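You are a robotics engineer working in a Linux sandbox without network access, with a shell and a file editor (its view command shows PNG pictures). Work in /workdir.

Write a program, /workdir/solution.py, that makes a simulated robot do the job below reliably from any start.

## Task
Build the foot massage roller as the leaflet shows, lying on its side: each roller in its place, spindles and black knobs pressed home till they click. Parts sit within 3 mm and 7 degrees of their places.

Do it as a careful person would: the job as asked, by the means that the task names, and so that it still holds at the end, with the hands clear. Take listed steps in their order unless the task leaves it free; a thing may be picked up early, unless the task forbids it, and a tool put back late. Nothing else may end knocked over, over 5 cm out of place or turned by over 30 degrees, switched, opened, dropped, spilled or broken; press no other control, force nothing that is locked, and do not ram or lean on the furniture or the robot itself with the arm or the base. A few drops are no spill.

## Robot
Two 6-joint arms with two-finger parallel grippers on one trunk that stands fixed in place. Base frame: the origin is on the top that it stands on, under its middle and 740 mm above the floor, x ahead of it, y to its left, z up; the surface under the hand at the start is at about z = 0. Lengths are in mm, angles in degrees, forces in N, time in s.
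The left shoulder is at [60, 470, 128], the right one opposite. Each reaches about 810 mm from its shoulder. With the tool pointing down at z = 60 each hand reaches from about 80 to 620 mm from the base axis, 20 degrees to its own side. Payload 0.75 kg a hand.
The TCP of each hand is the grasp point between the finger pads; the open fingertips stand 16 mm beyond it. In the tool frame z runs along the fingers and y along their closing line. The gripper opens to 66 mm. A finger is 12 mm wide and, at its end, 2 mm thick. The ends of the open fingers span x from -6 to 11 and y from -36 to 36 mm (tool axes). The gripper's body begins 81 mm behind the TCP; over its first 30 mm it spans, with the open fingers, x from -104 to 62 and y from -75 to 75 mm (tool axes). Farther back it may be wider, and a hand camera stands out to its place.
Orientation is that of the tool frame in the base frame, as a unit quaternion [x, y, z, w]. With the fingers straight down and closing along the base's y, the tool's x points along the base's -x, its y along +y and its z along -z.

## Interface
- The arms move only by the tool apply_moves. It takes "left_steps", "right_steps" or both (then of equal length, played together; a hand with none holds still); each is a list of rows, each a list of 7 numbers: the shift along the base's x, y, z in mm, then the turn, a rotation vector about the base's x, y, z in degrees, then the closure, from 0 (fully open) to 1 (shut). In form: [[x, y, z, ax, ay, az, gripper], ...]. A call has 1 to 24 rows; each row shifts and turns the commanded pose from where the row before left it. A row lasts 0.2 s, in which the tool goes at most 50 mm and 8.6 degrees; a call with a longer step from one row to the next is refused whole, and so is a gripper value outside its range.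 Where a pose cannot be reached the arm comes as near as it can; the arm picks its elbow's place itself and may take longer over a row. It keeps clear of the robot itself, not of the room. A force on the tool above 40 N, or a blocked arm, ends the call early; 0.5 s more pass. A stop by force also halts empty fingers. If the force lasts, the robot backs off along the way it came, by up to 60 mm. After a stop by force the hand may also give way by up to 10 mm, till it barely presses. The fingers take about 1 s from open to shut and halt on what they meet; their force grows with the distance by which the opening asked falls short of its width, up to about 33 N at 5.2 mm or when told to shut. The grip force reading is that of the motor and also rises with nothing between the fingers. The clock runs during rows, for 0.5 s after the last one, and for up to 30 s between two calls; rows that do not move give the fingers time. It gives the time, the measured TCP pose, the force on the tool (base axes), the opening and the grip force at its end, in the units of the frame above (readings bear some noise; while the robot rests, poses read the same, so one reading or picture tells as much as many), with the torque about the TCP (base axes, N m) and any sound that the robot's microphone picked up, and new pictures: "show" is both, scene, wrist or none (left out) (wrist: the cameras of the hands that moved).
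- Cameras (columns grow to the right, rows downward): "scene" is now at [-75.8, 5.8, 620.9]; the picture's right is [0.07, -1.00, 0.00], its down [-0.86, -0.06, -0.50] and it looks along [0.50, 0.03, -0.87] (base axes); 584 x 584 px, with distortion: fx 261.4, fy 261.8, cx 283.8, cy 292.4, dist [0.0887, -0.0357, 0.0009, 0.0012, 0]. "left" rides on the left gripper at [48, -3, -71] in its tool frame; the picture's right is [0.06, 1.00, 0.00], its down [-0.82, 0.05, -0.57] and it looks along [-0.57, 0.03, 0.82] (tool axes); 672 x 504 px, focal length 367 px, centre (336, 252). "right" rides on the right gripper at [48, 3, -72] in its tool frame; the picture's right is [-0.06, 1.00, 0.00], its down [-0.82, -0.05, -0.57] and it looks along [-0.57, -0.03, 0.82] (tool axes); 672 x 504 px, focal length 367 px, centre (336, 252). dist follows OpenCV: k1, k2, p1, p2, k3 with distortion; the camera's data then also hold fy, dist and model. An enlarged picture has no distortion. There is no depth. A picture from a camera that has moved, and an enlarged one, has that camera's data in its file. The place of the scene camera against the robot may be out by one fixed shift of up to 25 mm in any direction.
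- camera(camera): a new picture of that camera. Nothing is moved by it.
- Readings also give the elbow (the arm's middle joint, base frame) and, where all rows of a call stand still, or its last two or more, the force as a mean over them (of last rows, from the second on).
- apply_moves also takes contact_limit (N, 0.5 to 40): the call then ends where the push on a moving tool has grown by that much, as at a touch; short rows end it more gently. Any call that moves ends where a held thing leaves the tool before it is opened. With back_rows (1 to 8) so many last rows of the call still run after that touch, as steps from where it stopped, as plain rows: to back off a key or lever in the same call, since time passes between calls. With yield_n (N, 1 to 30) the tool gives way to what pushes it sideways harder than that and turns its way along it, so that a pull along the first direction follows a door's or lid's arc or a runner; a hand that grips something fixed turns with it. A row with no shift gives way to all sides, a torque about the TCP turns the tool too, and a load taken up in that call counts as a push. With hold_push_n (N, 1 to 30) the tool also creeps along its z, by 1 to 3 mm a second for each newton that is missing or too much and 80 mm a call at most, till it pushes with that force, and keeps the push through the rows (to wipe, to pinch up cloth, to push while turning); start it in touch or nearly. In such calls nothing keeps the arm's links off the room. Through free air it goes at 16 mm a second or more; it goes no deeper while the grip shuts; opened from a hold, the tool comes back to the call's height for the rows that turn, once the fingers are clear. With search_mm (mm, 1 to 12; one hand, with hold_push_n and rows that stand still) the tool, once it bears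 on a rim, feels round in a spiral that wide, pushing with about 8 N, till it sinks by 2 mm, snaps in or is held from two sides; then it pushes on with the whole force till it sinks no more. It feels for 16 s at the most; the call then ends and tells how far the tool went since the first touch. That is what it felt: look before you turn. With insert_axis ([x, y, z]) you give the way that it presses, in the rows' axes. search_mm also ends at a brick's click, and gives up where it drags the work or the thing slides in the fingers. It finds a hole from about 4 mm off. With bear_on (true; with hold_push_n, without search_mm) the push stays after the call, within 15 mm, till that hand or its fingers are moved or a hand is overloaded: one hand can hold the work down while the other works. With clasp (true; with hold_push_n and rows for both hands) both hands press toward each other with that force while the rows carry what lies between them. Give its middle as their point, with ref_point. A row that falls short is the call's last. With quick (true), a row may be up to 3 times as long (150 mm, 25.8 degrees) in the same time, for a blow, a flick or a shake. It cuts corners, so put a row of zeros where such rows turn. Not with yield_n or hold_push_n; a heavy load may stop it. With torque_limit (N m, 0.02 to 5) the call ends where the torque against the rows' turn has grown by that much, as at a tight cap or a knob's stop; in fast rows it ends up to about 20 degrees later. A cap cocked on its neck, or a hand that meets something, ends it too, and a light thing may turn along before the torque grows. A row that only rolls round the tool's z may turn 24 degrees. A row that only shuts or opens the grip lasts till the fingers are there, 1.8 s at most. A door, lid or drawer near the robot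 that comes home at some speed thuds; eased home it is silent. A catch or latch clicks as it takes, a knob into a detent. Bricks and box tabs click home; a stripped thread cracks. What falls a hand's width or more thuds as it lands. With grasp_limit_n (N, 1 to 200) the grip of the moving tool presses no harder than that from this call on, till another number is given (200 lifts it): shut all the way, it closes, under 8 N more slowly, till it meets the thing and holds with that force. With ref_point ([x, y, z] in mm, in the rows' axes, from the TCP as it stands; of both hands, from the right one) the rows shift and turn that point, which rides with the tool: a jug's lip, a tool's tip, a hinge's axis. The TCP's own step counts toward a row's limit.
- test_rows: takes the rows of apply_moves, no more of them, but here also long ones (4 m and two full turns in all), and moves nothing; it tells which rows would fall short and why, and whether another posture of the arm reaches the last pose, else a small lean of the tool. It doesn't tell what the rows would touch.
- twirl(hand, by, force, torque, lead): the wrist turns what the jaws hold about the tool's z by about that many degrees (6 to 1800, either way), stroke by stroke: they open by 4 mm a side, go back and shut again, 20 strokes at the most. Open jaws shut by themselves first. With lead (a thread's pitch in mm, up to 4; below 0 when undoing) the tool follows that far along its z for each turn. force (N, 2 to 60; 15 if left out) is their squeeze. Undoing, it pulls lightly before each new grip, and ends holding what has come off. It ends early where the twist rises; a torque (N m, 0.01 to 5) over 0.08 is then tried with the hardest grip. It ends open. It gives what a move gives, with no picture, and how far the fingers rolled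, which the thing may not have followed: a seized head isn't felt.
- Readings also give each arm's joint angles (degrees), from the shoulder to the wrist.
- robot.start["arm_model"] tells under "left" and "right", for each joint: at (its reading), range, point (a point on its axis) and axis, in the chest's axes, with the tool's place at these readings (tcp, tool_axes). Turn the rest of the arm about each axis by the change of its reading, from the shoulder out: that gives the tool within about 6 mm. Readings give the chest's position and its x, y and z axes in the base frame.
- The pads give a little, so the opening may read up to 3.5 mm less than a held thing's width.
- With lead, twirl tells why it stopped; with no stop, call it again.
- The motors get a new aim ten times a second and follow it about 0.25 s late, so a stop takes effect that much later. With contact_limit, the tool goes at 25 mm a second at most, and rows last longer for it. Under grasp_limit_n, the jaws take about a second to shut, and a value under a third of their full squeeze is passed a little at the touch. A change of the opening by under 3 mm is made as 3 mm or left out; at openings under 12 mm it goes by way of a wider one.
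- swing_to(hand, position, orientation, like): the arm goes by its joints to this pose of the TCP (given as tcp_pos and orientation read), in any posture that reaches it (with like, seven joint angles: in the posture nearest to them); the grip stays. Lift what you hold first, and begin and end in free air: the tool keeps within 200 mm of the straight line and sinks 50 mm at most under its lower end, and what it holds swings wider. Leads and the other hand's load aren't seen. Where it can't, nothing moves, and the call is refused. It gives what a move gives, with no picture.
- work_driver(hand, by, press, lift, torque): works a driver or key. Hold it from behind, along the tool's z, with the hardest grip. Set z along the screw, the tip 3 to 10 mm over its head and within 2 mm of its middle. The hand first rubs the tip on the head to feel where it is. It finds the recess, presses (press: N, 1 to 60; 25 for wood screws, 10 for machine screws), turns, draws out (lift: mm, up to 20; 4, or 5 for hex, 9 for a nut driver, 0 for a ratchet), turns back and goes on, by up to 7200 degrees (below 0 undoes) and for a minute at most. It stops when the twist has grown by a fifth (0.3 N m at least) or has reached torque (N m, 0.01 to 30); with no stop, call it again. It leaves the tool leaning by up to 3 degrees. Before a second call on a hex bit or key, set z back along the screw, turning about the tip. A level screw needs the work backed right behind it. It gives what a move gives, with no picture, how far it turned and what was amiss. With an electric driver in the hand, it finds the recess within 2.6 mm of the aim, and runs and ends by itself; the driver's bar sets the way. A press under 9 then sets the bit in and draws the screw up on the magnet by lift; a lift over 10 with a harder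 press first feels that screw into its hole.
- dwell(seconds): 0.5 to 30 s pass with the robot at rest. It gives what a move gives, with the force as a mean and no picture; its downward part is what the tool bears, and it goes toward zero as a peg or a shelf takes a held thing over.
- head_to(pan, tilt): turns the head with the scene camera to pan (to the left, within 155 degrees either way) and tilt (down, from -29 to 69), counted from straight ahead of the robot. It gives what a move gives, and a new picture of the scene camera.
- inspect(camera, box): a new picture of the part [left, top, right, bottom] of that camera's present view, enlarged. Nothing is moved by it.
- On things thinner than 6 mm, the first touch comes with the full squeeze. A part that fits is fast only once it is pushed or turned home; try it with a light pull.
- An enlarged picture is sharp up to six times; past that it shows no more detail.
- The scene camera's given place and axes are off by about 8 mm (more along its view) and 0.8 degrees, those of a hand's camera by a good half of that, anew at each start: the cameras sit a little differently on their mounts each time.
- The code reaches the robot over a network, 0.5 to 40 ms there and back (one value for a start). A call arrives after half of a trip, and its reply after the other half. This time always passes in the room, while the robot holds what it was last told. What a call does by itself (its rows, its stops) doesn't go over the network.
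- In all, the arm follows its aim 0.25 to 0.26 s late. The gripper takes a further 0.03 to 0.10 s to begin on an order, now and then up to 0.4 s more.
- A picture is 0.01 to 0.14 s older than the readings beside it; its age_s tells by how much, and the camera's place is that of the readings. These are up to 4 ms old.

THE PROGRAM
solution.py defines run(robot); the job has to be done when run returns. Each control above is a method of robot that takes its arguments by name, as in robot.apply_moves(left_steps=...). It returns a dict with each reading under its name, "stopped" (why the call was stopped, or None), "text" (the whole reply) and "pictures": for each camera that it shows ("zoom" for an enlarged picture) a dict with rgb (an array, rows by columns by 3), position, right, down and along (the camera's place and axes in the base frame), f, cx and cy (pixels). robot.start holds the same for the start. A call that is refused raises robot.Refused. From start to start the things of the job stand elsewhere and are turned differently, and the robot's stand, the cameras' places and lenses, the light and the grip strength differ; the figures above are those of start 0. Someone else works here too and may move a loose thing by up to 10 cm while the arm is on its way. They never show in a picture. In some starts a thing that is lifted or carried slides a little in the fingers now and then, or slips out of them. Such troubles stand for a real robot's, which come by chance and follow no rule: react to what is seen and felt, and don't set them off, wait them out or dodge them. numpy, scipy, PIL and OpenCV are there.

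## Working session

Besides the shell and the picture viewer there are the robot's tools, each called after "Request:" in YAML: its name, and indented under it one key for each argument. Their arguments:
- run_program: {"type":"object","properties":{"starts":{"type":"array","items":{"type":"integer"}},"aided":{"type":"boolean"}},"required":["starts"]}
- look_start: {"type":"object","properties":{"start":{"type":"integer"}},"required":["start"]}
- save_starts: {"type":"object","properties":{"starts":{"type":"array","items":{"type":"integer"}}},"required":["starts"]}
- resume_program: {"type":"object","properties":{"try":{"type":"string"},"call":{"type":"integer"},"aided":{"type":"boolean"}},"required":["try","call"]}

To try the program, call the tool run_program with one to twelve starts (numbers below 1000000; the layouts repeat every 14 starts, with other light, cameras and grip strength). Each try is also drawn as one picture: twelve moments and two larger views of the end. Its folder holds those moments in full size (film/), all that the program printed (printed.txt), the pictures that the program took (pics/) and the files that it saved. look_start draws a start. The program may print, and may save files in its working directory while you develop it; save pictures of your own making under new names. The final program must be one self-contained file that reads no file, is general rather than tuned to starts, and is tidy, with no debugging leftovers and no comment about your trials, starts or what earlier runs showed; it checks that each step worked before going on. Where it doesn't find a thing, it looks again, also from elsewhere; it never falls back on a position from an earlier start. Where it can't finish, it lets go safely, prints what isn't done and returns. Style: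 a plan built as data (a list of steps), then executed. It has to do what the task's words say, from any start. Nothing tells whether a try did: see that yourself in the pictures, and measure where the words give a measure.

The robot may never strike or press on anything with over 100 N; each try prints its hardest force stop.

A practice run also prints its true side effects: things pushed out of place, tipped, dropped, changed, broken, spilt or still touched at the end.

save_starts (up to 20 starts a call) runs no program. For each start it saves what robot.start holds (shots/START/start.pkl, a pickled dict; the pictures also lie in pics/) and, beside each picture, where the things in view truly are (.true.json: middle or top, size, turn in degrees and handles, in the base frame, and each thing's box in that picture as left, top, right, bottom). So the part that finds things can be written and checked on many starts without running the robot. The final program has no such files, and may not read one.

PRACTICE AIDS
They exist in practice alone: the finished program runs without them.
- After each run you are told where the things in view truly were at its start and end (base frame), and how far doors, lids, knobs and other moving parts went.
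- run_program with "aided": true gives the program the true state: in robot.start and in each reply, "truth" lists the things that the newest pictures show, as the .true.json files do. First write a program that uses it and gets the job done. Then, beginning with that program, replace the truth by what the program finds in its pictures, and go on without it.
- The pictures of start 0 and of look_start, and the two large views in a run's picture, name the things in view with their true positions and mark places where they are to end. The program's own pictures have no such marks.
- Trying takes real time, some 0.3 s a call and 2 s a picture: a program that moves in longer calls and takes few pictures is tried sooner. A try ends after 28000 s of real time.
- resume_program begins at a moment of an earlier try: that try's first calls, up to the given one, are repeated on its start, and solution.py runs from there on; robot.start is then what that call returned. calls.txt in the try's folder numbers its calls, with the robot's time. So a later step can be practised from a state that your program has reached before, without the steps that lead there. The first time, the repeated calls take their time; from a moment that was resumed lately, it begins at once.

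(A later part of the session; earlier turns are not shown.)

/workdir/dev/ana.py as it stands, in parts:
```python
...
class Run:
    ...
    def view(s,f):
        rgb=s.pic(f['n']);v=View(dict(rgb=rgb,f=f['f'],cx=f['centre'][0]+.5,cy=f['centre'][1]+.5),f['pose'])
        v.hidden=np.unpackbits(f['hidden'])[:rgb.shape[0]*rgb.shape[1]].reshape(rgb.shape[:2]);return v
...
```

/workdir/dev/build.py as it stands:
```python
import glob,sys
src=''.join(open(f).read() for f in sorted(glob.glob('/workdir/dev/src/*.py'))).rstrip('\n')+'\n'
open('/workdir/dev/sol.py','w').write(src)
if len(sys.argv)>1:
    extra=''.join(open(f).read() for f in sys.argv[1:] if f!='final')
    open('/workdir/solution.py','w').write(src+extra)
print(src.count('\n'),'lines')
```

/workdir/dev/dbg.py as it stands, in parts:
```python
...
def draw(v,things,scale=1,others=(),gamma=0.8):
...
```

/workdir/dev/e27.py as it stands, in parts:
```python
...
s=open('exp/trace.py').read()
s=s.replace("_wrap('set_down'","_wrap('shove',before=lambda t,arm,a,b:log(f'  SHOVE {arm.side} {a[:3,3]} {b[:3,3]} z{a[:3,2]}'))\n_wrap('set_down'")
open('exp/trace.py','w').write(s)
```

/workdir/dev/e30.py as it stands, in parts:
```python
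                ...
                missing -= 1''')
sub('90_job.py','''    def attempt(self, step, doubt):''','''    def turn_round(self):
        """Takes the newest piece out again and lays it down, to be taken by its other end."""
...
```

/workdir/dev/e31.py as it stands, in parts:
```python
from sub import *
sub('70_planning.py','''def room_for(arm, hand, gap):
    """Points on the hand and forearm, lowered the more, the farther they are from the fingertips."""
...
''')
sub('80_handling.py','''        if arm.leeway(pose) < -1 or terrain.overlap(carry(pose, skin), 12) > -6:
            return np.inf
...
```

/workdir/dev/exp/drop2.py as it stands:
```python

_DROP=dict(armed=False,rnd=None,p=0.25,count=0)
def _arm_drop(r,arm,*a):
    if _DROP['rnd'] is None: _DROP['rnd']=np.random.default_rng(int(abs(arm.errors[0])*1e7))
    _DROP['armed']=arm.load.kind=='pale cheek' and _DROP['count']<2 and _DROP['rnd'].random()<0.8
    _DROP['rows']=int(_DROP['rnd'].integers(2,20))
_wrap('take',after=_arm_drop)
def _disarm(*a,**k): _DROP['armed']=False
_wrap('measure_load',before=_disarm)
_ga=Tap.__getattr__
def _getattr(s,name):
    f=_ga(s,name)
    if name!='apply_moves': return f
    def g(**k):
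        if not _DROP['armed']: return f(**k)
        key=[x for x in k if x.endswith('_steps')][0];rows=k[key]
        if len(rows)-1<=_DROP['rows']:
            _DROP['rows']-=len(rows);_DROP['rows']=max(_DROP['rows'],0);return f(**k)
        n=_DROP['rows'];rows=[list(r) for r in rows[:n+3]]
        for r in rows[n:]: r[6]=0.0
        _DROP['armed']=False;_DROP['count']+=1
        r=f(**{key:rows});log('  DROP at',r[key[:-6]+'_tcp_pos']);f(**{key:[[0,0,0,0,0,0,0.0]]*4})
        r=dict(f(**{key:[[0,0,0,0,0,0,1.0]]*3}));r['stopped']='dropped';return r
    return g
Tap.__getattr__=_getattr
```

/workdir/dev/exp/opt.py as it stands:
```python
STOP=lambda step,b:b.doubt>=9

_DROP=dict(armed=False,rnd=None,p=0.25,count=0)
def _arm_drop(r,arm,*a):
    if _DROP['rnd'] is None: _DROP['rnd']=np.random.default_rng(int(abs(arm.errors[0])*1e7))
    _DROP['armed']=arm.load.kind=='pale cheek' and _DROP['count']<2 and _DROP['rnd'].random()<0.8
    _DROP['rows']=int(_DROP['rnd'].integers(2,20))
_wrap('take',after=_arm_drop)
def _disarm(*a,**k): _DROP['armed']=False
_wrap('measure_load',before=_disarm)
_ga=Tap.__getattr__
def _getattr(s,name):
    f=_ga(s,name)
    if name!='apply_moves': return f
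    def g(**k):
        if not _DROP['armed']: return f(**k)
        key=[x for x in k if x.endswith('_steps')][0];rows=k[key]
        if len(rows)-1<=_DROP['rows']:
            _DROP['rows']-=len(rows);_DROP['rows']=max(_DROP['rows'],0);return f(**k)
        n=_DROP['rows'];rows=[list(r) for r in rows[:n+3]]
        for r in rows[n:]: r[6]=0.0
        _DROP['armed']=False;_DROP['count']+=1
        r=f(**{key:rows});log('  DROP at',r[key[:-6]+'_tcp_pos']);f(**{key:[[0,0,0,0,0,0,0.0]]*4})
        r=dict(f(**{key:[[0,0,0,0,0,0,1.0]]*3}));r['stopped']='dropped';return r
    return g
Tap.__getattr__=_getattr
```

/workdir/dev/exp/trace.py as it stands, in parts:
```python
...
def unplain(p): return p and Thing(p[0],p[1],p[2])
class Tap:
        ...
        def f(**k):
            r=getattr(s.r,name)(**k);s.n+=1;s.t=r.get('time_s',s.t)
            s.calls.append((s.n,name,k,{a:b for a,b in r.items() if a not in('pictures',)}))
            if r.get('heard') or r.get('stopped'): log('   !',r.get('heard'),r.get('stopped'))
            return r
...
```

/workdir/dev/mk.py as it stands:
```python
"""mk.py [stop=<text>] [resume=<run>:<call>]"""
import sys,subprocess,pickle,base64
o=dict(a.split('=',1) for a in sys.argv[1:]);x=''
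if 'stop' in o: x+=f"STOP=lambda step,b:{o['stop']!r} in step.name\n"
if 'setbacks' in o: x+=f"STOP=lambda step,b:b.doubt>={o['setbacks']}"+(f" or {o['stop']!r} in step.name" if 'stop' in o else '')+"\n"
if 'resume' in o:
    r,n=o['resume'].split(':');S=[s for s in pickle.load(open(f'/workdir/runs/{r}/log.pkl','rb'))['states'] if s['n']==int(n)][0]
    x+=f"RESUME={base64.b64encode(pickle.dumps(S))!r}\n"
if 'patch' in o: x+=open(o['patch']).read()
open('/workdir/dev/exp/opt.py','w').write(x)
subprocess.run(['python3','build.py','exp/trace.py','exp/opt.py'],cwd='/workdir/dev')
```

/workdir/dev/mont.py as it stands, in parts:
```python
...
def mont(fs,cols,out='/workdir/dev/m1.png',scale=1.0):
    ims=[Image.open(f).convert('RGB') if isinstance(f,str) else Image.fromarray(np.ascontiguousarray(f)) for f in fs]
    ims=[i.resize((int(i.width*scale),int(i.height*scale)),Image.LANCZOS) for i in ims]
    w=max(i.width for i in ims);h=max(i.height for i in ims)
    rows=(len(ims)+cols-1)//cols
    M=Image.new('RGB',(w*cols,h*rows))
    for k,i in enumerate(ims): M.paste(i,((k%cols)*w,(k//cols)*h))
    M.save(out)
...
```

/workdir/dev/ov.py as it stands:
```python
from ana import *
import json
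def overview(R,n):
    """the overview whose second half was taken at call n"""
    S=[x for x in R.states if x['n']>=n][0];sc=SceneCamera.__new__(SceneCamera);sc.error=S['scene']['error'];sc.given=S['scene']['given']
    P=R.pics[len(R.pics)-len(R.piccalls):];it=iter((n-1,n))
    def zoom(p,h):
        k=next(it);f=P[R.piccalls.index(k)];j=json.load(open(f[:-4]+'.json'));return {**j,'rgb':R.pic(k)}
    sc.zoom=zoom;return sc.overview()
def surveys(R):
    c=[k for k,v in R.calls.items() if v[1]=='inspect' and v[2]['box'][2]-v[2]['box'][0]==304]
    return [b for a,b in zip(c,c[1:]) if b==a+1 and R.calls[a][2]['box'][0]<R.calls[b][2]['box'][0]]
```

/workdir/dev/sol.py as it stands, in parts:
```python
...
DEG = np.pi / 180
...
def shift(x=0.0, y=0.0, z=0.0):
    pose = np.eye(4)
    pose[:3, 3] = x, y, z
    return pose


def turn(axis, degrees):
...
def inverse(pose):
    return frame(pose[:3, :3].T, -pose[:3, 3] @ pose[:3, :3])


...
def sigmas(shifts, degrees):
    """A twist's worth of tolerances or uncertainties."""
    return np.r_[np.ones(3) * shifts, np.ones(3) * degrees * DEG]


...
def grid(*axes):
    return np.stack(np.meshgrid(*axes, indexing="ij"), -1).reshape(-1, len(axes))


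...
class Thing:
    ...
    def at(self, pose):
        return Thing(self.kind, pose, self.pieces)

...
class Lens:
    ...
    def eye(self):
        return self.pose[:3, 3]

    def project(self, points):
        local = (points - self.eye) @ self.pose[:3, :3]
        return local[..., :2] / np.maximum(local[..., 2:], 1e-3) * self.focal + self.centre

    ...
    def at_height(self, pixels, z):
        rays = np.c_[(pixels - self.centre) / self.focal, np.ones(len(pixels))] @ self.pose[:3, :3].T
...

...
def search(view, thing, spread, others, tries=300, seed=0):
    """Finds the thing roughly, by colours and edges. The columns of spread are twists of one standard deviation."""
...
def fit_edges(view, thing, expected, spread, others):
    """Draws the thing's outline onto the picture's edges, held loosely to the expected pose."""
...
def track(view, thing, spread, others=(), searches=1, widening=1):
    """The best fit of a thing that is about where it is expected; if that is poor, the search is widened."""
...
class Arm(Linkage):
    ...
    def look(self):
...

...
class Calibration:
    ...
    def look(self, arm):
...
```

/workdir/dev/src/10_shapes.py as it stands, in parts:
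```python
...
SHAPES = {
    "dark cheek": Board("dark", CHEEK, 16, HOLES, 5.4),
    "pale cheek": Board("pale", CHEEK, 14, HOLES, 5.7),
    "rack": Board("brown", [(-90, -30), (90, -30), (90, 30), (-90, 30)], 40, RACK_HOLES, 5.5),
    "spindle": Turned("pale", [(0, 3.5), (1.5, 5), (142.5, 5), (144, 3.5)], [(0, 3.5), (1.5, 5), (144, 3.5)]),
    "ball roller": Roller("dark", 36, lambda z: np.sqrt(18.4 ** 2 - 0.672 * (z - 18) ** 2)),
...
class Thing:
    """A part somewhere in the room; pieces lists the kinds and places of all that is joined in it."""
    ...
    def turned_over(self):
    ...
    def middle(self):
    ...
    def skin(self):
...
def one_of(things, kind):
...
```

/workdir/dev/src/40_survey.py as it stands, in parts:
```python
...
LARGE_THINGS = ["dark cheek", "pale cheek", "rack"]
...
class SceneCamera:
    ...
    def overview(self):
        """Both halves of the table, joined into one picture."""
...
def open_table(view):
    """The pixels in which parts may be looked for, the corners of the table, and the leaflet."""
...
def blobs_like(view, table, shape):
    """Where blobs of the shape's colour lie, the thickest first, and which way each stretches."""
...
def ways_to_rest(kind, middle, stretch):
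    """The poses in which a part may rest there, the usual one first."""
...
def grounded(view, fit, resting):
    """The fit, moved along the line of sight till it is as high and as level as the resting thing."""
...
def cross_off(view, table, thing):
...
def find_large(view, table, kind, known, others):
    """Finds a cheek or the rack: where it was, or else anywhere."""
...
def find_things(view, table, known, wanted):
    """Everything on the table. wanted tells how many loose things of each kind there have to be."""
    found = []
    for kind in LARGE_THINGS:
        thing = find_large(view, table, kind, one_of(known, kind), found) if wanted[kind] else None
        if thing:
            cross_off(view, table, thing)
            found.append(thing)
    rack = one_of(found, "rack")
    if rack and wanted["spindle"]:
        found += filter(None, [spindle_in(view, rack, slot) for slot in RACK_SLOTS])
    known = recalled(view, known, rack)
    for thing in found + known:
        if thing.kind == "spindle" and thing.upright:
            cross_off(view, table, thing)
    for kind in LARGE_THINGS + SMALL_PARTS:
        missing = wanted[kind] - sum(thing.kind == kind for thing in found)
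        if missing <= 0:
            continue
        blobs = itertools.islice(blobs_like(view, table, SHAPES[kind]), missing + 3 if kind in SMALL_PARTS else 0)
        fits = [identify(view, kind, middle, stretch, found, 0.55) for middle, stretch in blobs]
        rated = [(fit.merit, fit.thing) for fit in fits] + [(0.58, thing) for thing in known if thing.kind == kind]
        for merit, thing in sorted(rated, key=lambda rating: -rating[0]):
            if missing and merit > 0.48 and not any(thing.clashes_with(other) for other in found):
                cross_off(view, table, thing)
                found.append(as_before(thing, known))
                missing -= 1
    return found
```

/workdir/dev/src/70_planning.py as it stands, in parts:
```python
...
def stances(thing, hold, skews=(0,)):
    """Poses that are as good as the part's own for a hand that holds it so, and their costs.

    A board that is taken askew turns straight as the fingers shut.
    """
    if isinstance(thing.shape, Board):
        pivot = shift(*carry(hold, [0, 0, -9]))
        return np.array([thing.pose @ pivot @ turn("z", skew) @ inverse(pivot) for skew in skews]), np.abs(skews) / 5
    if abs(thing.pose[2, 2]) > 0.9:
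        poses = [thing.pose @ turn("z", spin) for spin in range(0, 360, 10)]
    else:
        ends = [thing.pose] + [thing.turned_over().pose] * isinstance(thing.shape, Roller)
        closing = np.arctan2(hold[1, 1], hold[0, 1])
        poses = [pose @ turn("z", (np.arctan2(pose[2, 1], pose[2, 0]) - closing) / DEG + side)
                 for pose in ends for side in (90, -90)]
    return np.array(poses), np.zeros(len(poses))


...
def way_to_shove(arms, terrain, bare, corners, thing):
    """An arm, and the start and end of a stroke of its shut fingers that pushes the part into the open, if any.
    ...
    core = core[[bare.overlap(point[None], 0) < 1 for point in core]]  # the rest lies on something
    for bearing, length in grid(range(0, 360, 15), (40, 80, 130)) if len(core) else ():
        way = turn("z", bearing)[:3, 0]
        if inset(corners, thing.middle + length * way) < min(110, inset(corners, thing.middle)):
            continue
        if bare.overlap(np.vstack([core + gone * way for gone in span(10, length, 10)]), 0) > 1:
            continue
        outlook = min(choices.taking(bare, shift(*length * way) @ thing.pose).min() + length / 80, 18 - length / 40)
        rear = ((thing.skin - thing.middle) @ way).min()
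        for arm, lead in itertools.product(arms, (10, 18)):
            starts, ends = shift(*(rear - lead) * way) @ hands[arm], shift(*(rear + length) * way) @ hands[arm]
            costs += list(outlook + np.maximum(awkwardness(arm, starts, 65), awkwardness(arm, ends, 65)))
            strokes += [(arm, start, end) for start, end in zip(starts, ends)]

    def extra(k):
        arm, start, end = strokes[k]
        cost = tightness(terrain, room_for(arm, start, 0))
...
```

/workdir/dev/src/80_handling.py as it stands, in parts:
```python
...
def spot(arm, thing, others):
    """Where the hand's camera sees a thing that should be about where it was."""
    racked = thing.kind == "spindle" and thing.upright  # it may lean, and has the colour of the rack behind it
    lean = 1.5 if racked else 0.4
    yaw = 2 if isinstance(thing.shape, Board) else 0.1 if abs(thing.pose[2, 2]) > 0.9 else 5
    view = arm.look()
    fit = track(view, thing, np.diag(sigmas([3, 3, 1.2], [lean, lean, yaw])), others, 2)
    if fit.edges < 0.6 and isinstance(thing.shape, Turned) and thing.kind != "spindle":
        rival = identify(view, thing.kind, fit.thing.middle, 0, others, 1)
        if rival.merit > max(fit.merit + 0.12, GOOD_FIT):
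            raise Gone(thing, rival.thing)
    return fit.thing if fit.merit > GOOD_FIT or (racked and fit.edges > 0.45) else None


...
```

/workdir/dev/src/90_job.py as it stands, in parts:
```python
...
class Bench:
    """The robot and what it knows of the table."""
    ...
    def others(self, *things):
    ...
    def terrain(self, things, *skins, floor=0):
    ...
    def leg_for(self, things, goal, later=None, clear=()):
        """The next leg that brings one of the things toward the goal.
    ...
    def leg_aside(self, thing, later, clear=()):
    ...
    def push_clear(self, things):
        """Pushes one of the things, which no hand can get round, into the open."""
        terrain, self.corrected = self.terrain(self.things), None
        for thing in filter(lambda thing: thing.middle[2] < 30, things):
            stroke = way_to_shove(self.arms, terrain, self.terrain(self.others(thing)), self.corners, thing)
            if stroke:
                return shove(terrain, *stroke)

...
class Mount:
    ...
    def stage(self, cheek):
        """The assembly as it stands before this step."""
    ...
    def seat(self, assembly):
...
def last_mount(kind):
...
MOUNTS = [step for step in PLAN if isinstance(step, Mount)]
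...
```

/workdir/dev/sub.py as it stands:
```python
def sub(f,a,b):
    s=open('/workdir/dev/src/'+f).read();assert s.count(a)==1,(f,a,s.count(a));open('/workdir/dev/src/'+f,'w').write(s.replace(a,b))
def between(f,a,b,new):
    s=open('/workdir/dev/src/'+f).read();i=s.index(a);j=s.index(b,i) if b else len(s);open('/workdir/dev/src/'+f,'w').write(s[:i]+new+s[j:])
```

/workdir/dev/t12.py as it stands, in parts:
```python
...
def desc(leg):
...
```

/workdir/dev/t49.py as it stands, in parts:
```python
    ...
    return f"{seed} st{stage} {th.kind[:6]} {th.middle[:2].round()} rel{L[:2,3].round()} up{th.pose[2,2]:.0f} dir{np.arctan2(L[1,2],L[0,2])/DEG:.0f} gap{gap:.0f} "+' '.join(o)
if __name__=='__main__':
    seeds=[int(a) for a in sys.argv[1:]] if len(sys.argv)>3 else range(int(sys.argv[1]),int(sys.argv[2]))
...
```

View /workdir/dev/m1.png

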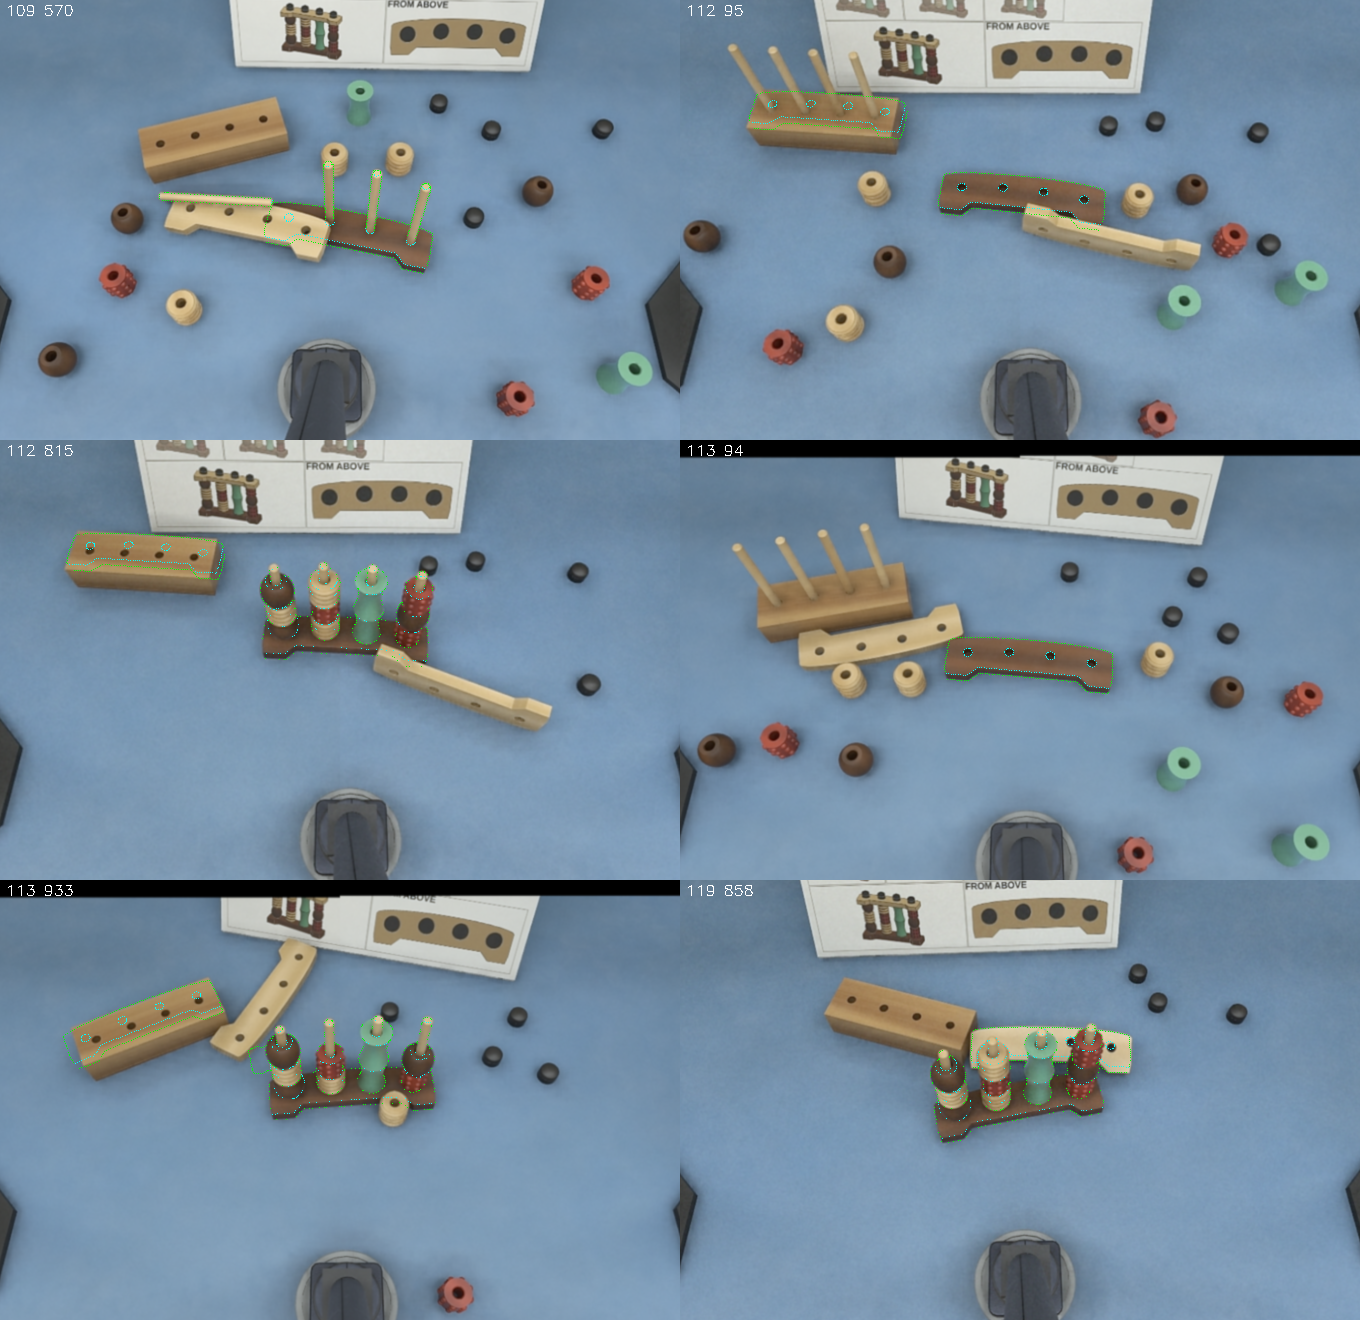

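```bash
cd /workdir/dev; cp -r src src_bak3; cat t45.py | head -30; sed -n 72,95p src/10_shapes.py; cat > e32.py <<'E'
from sub import *
between('40_survey.py','def identify','def cross_off','''def propped(view, kind, middle, stretch, others):
    """The best fit of a board that does not lie flat: it may rest on other things, or stand on its edge."""
    shape, fits = SHAPES[kind], []
    spread = np.kron(np.eye(2), turn("z", stretch)[:3, :3]) @ np.diag(sigmas([15, 10, 10], [10, 6, 8]))
    for heading, roll in grid((0, 180), (0, 30, -30, 60, -60, 90, -90)):
        centre = view.at_height(view.project(middle[None]), 18 + abs(roll) / 9)[0]
        thing = Thing(kind, shift(*centre) @ turn("z", stretch + heading) @ turn("x", roll) @ shift(*-shape.middle))
        fits.append(fit_edges(view, search(view, thing, spread, others, 1500), thing, spread, others))
    fits = [track(view, fit.thing, spread / 2, others, 3) for fit in sorted(fits, key=lambda fit: -fit.merit)[:4]]
    best = max(fits, key=lambda fit: fit.credit)
    return best._replace(thing=best.thing if best.thing.pose[2, 2] > 0 else best.thing.turned_over())


def identify(view, kind, middle, stretch, others, enough=0.7):
    """The best fit of a part at that place, however it rests."""
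    fits, long = [], np.ptp(SHAPES[kind].skin) > 100
    for pose in ways_to_rest(kind, middle, stretch):
        thing = Thing(kind, pose)
        spread = np.diag(sigmas(15, [0.5, 0.5, 8]) if long else sigmas(4, [0.5, 0.5, 12]))
        fits.append(grounded(view, track(view, thing, spread, others), thing))
        if not long and fits[0].edges > enough:
            break
    return max(fits, key=lambda fit: fit.merit + 0.04 * fit.thing.upright)


''')
E
python3 e32.py; python3 build.py; cat > t51.py <<'E'
from ov import *
from multiprocessing import Pool
import time
cases=[]
for name in ['047_start100']+[f'050_start{s}' for s in (108,109,111,112,113,114,116,117,119)]:
    R=Run(name);L=open(R.dir+'/trace.txt').read().split('\n')
    for i,l in enumerate(L):
        if 'DROP' in l and 'pale' in ''.join(L[i+1:i+3]): cases.append((name,int(l.split()[0])))
cases+=[('050_start109',569),('050_start112',810),('050_start113',925)]
def one(c):
    R=Run(c[0]);n=[k for k in surveys(R) if k>c[1]][0];v=overview(R,n);S=[x for x in R.states if x['n']<=c[1]][-1]
    known=[unplain(p) for p in S['things']];table=open_table(v)[0];found=[]
    for kind in ('dark cheek','rack'):
        k=one_of(known,kind) or one_of([unplain(p) for p in R.states[1]['things']],kind)
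        t=find_large(v,table,kind,k,found)
        if t: found.append(t);cross_off(v,table,t)
    t0=time.time();bl=list(itertools.islice(blobs_like(v,table,SHAPES['pale cheek']),4))
    flat=[identify(v,'pale cheek',m,s,found) for m,s in bl];t1=time.time();pr=[propped(v,'pale cheek',m,s,found) for m,s in bl]
    b=max(pr,key=lambda f:f.merit);p=v.project(b.thing.middle).astype(int)
    im=draw(v,[b.thing],2);p=np.clip(p*2,[260,170],[2400-260,1240-170]);im=im[p[1]-170:p[1]+170,p[0]-260:p[0]+260].copy();cv2.putText(im,f'{c[0][4:]} {n}',(5,15),0,0.5,(255,255,255))
    return f"{c} flat {[f'{f.edges:.2f}/{f.merit:.2f}' for f in flat]} prop {[f'{f.edges:.2f}/{f.merit:.2f}' for f in pr]} mid {b.thing.middle.round()} tilt {np.arccos(b.thing.pose[2,2])/DEG:.0f} low {b.thing.skin[:,2].min():.0f} t {t1-t0:.0f} {time.time()-t1:.0f}".replace("'",''),im
if __name__=='__main__':
    ims=[]
    with Pool(2) as p:
        for l,im in p.imap(one,cases): print(l,flush=True);ims.append(im)
    mont(ims,4,'m1.png')
E
python3 t51.py
```

```text
from ov import *
import time
for d in ('043_start75','043_start78'):
  R=Run(d);N=surveys(R)
  for n in N[2:12:2]+N[-1:]:
    P=[x for x in R.states if x['n']<n][-1];S=[x for x in R.states if x['n']>=n]
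    if not S: continue
    S=S[0];v=overview(R,n);table,c,l=open_table(v);known=[unplain(t) for t in P['things']];T=[unplain(t) for t in S['things']]
    ck=one_of(T,'dark cheek');known=[ck]+[t for t in known if t.kind!='dark cheek']
    wanted=Counter([s.kind for s in MOUNTS]+['dark cheek','rack'])-Counter(k for k,_ in ck.pieces[1:]);t0=time.time()
    F=find_things(v,table,known,wanted)
    print(d,n,len(F),sum(wanted.values()),round(time.time()-t0,1),[(*t.middle.round()[:2].astype(int).tolist(),int(np.degrees(np.arccos(min(1,t.pose[2,2]))))) for t in F if t.kind=='spindle'])

class Board(Shape):
    """A flat board with an anticlockwise outline and round holes."""

    def __init__(self, colour, outline, height, holes=(), mouth=0.0):
        outline = np.array(outline, float)
        self.corner = outline.min(0) - 1
        self.plan = np.zeros(((outline.max(0) - self.corner) * 4 + 5).astype(int)[::-1], np.uint8)
        cv2.fillPoly(self.plan, [np.round((outline - self.corner) * 4).astype(np.int32)], 1)
        creases, sides = [], []
        for a, b in zip(outline, np.roll(outline, -1, 0)):
            line = a + (b - a) * span(0, 1, 1.5 / np.linalg.norm(b - a))[:-1, None]
            outward = np.tile(unit(np.array([b[1] - a[1], a[0] - b[0], 0])), (len(line), 1))
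            sides += [np.c_[line, np.full(len(line), z)] for z in span(0, height, 3)]
            creases += [(np.c_[line, np.full(len(line), z)][1::2], outward[1::2]) for z in (0, height)]
        for x, y in holes:
            points, outward = ring(-mouth, height, 0.7)
            creases.append((points + [x, y, 0], outward))
        self.height = height
        faces = grid(*(span(low, high, 1.5) for low, high in zip(outline.min(0), outline.max(0))), [0, height])
        skin = np.vstack(sides + [faces[self.contains(faces)]])
        super().__init__(colour, skin, creases, [(x, y, height) for x, y in holes])

    def contains(self, points):
2246 lines
(047_start100, 91) flat [0.96/0.87, 0.24/0.14, 0.96/0.87] prop [0.96/0.88, 0.31/0.20, 0.96/0.87] mid [133.  58.   5.] tilt 1 low -4 t 0 8
(050_start108, 678) flat [0.82/0.83] prop [0.91/0.89] mid [108. 146.  -4.] tilt 11 low -22 t 0 3
(050_start108, 697) flat [0.86/0.84] prop [0.88/0.86] mid [136. 162.   3.] tilt 1 low -6 t 0 3
(050_start109, 124) flat [0.95/0.88, 0.95/0.88, 0.94/0.88, 0.18/0.15] prop [0.96/0.90, 0.95/0.89, 0.96/0.90, 0.22/0.18] mid [126.  22.   2.] tilt 2 low -8 t 0 10
(050_start109, 144) flat [0.85/0.81, 0.20/0.12] prop [0.95/0.88, 0.27/0.24] mid [190. 111.  16.] tilt 6 low -1 t 0 5
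(050_start111, 905) flat [0.90/0.84] prop [0.89/0.84] mid [ 317. -209.    8.] tilt 1 low 0 t 0 3
(050_start111, 922) flat [0.94/0.89] prop [0.96/0.89] mid [ 293. -119.    6.] tilt 1 low -2 t 0 3
(050_start112, 89) flat [0.10/0.09, 0.29/0.28, 0.47/0.43] prop [0.13/0.11, 0.37/0.38, 0.98/0.89] mid [186. -91.  22.] tilt 89 low -2 t 0 8
(050_start113, 88) flat [0.92/0.83, 0.20/0.16] prop [0.92/0.84, 0.33/0.26] mid [260. 176.   7.] tilt 1 low -0 t 0 5
(050_start114, 681) flat [0.90/0.84] prop [0.90/0.84] mid [307.  75.   6.] tilt 0 low -2 t 0 2
(050_start114, 705) flat [0.89/0.83] prop [0.90/0.84] mid [309.  72.   8.] tilt 0 low 1 t 0 3
(050_start116, 87) flat [0.96/0.85, 0.96/0.86, 0.17/0.15] prop [0.96/0.85, 0.96/0.85, 0.20/0.24] mid [ 288. -130.    6.] tilt 1 low -1 t 0 7
(050_start117, 89) flat [0.94/0.88, 0.22/0.19] prop [0.95/0.89, 0.26/0.27] mid [118. -93.   2.] tilt 1 low -7 t 0 5
(050_start117, 828) flat [0.93/0.88] prop [0.95/0.89] mid [119. -97.   2.] tilt 1 low -7 t 0 3
(050_start119, 101) flat [0.97/0.89, 0.97/0.89, 0.96/0.89, 0.57/0.61] prop [0.97/0.89, 0.97/0.90, 0.97/0.89, 0.97/0.90] mid [102.  15.   4.] tilt 1 low -4 t 0 10
(050_start119, 743) flat [0.66/0.71] prop [0.91/0.85] mid [284. -36.  18.] tilt 34 low -7 t 0 2
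(050_start109, 569) flat [0.24/0.22, 0.26/0.22] prop [0.35/0.32, 0.32/0.31] mid [272. 127.  34.] tilt 14 low 4 t 0 5
(050_start112, 810) flat [0.48/0.45] prop [0.99/0.89] mid [ 173. -125.   22.] tilt 89 low -2 t 0 3
(050_start113, 925) flat [0.94/0.85] prop [0.94/0.86] mid [389.  98.   4.] tilt 1 low -4 t 0 2
```

View /workdir/dev/m1.png

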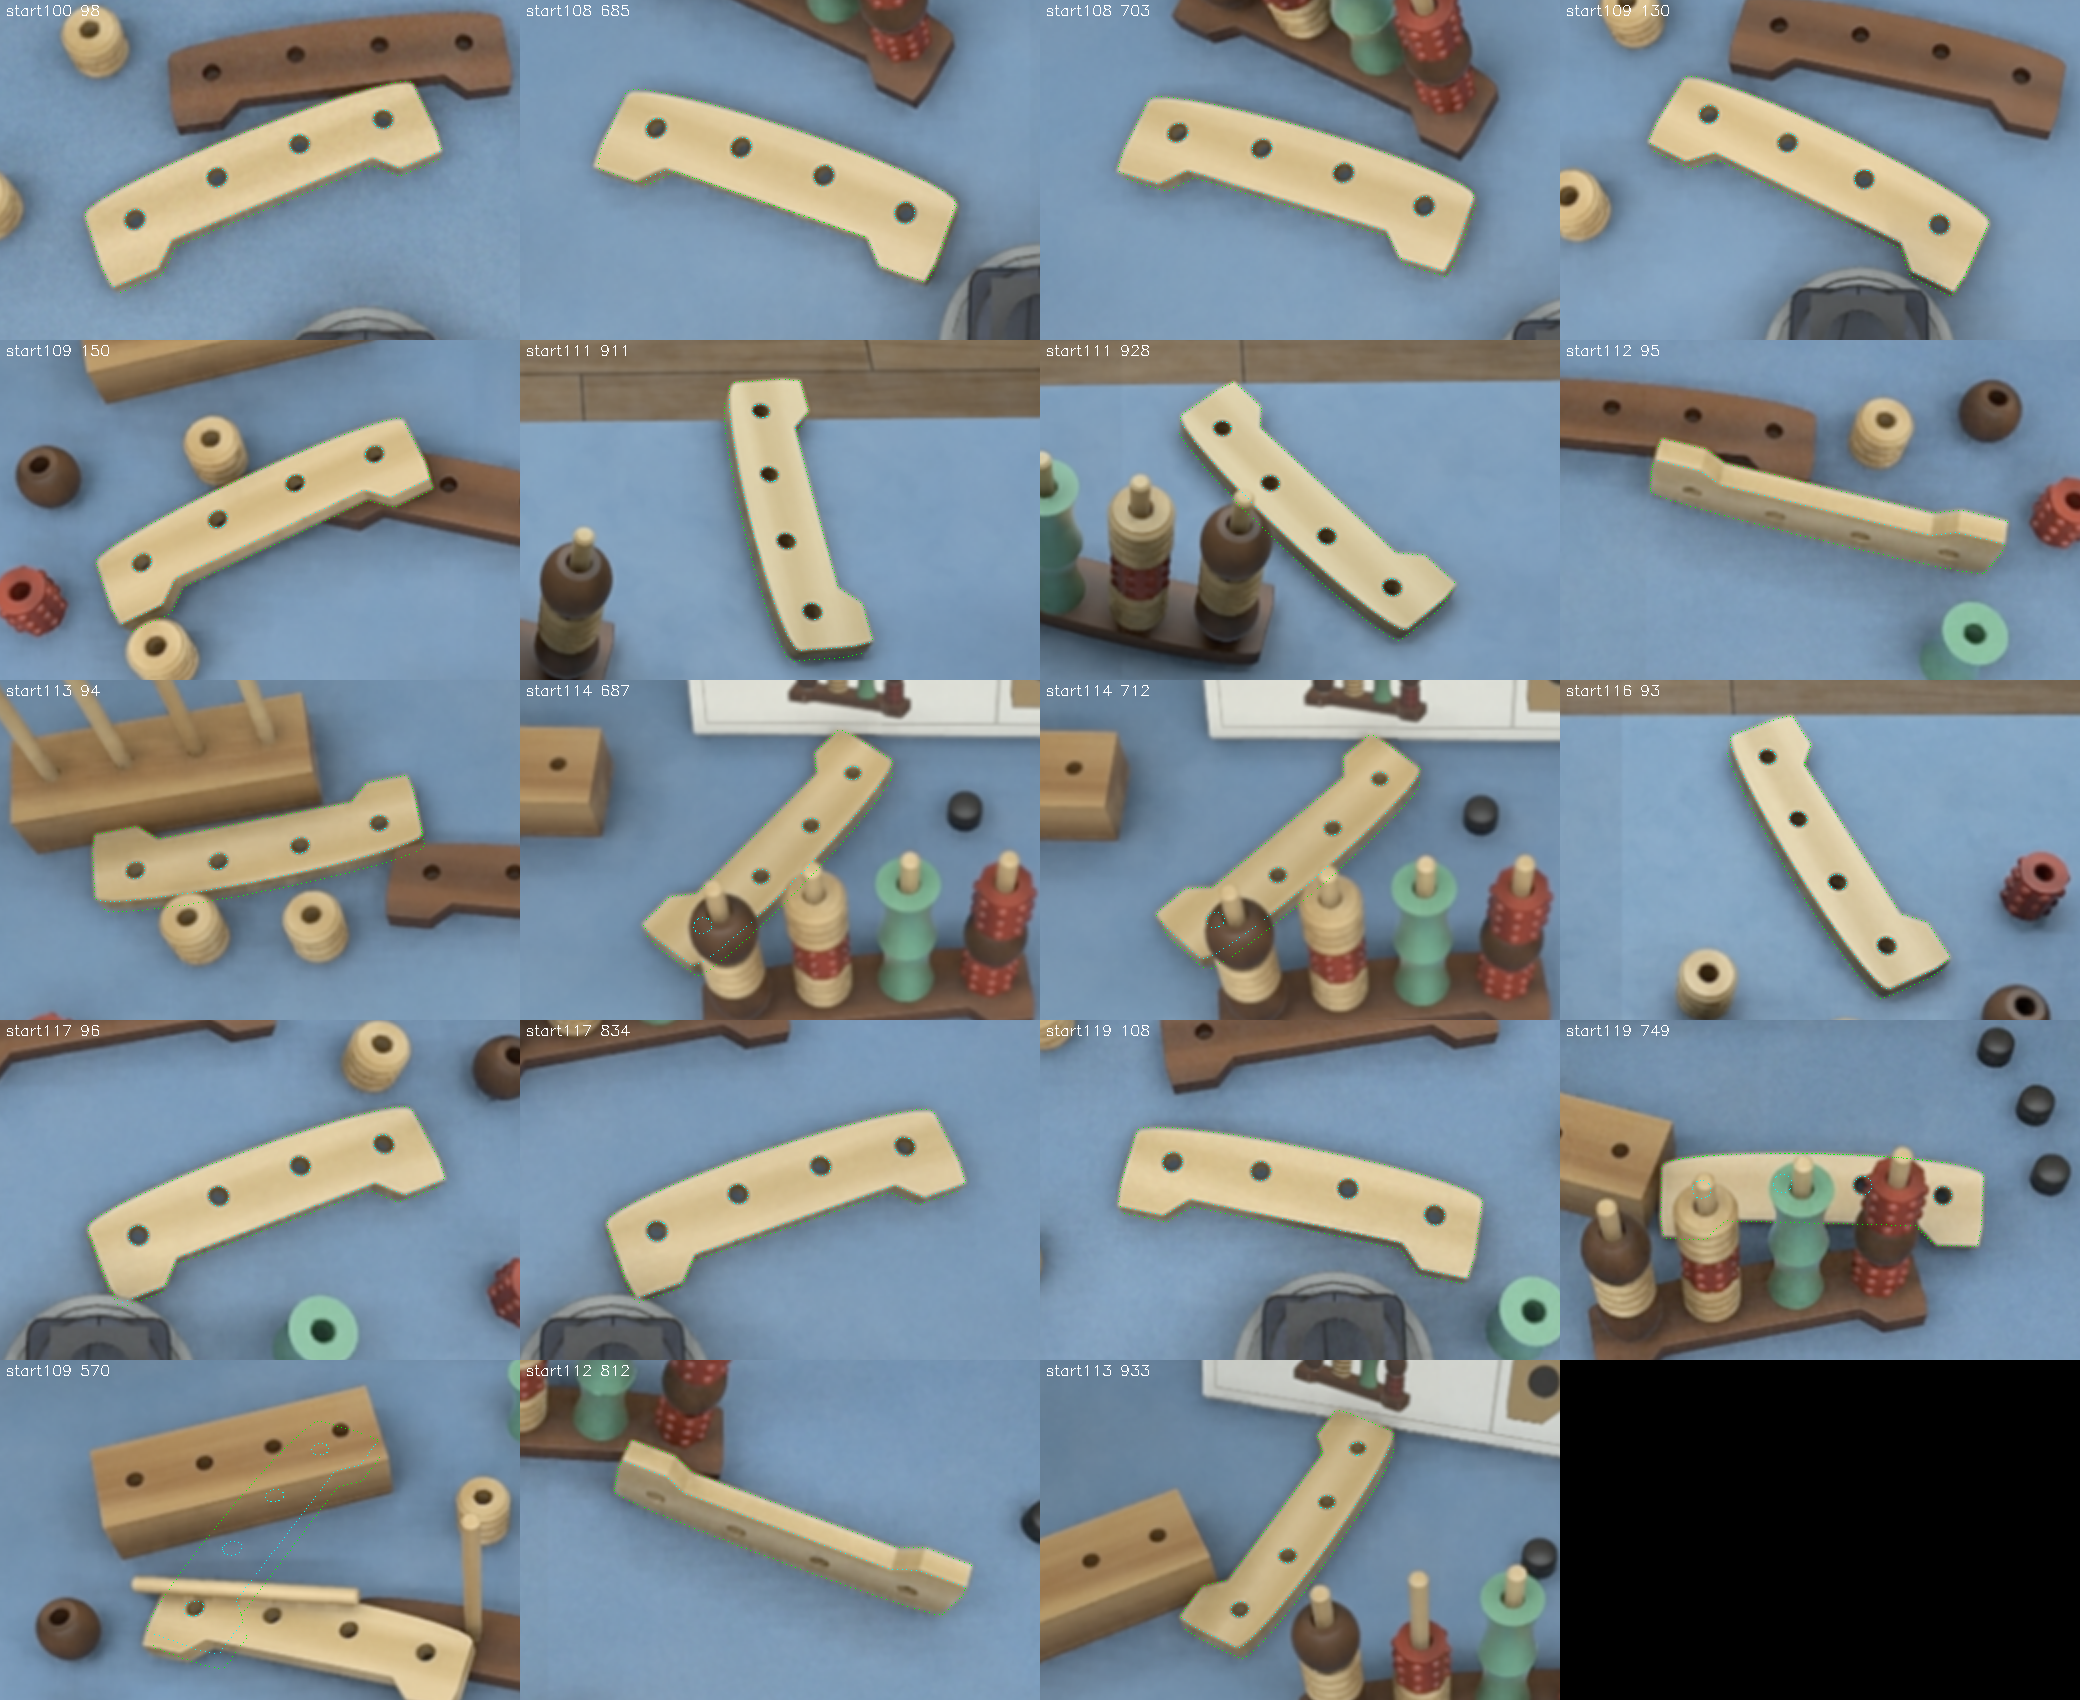

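```bash
cd /workdir/dev; cat > e33.py <<'E'
from sub import *
sub('40_survey.py','''    best = max(fits, key=lambda fit: fit.credit)
    return best._replace(thing=best.thing if best.thing.pose[2, 2] > 0 else best.thing.turned_over())
''','''    best = max(fits, key=lambda fit: fit.credit)
    board = best.thing if best.thing.pose[2, 2] > 0 else best.thing.turned_over()
    lowest, sight = board.skin[:, 2].min(), board.middle - view.eye
    board = board.at(shift(*-sight / sight[2] * lowest * (lowest < 6)) @ board.pose)
    return best._replace(thing=board, edges=best.edges * (lowest > -12))
''')
sub('40_survey.py','''            break
    return max(fits, key=lambda fit: fit.merit + 0.04 * fit.thing.upright)
''','''            break
    best = max(fits, key=lambda fit: fit.merit + 0.04 * fit.thing.upright)
    if kind == "pale cheek" and 0.3 < best.edges < 0.88:
        rival = propped(view, kind, middle, stretch, others)
        return rival if rival.edges > max(best.edges + 0.07, 0.7) else best
    return best
''')
sub('40_survey.py','''    for kind in LARGE_THINGS:
        thing = find_large''','''    for kind in ["dark cheek", "rack", "pale cheek"] if one_of(known, "rack") else LARGE_THINGS:
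        thing = find_large''')
sub('70_planning.py','''    if isinstance(thing.shape, Board):
        points.append(thing.at(shift(z=3) @ hand @ inverse(hold)).skin[::9])
''','''    straightened = hand @ inverse(hold)
    if isinstance(thing.shape, Board) and not np.allclose(straightened, thing.pose, atol=0.01):
        points.append(thing.at(shift(z=3) @ straightened).skin[::9])
''')
sub('70_planning.py','''        rear = ((thing''','''        if isinstance(thing.shape, Board) and not thing.upright:  # a push on its face lays it flat
            outlook -= 10 * abs(way @ thing.pose[:3, 2])
        rear = ((thing''')
sub('90_job.py','thing.middle[2] < 30','thing.middle[2] < 35')
sub('80_handling.py','''    lean = 1.5 if racked else 0.4
    yaw = 2 if isinstance(thing.shape, Board) else 0.1 if abs(thing.pose[2, 2]) > 0.9 else 5
    view = arm.look()
    fit = track(view, thing, np.diag(sigmas([3, 3, 1.2], [lean, lean, yaw])), others, 2)
''','''    raised = isinstance(thing.shape, Board) and thing.middle[2] > 11
    height, lean = (4, 3) if raised else (1.2, 1.5 if racked else 0.4)
    yaw = 2 if isinstance(thing.shape, Board) else 0.1 if abs(thing.pose[2, 2]) > 0.9 else 5
    view = arm.look()
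    fit = track(view, thing, np.diag(sigmas([3, 3, height], [lean, lean, yaw])), others, 2)
''')
E
python3 e33.py; python3 build.py; cat > t52.py <<'E'
from t51 import *
from t47 import desc
import t47
def one(c):
    R=Run(c[0]);n=[k for k in surveys(R) if k>c[1]][0];v=overview(R,n);S=[x for x in R.states if x['n']<=c[1]][-1]
    known=[unplain(p) for p in S['things']];known=[k for k in known if k.kind!='pale cheek'];table,corners,leaf=open_table(v);t0=time.time()
    if not one_of(known,'rack'): known.append(one_of([unplain(p) for p in R.states[1]['things']],'rack'))
    B=Bench.__new__(Bench);B.arms=[R.arm(s,c[1]) for s in('left','right')];B.stock=Counter([s.kind for s in MOUNTS]+['dark cheek','rack']);B.things=known;B.corners=corners;B.leaflet=leaf;B.calibrated=True;B.doubt=1
    for a in B.arms:a.load=None
    B.things=find_things(v,table,known,B.wanted);p=one_of(B.things,'pale cheek');o=f"{c} missing {dict(B.wanted-Counter(t.kind for t in B.things))} {time.time()-t0:.0f}s "
    if not p: return o
    o+=f"{p.middle.round()} tilt {np.arccos(min(1,p.pose[2,2]))/DEG:.0f} "
    try:
        st=last_mount('pale cheek');leg=B.leg_for([p],st.seat(B.assembly)) if len(B.pieces)==15 else B.leg_aside(p,st.stage(B.assembly));o+=desc(leg)
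    except Stuck as e:
        t=e.things[0];s=way_to_shove(B.arms,B.terrain(B.things),B.terrain(B.others(t)),corners,t);o+=f"STUCK {t.kind} "+(f"shove {s[0].side} {s[1][:3,3].round()} {s[2][:3,3].round()}" if s else 'FAIL')
    return o
if __name__=='__main__':
    with Pool(2) as p:
        for l in p.imap(one,[cases[k] for k in (0,1,2,4,7,8,15,16,17,18)]): print(l,flush=True)
E
python3 t52.py
```

```text
2257 lines
('047_start100', 91) missing {} 1s [132.  58.   7.] tilt 0 STUCK pale cheek shove left [132. 166.   7.] [132.  76.   7.]
('050_start108', 678) missing {} 3s [104. 144.   7.] tilt 0 l20
('050_start108', 697) missing {} 3s [134. 160.   7.] tilt 0 STUCK pale cheek shove left [208. 234.   7.] [173. 199.   7.]
('050_start109', 144) missing {} 3s [190. 111.  17.] tilt 6 l0
('050_start112', 89) missing {} 3s [185. -91.  24.] tilt 89 STUCK pale cheek shove right [234. -91.  18.] [176. -91.  18.]
('050_start113', 88) missing {} 1s [260. 176.   7.] tilt 0 STUCK pale cheek shove left [291.  61.   7.] [252. 204.   7.]
('050_start119', 743) missing {} 3s [280. -36.  25.] tilt 34 STUCK pale cheek FAIL
('050_start109', 569) missing {'pale cheek': 1} 2s 
('050_start112', 810) missing {} 3s [ 172. -124.   24.] tilt 89 STUCK pale cheek shove right [ 206. -144.   18.] [121. -95.  18.]
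('050_start113', 925) missing {} 0s [386.  97.   7.] tilt 0 l0
```

```bash
cd /workdir/dev; python3 mk.py setbacks=9 patch=exp/drop2.py
```

```text
2257 lines
```

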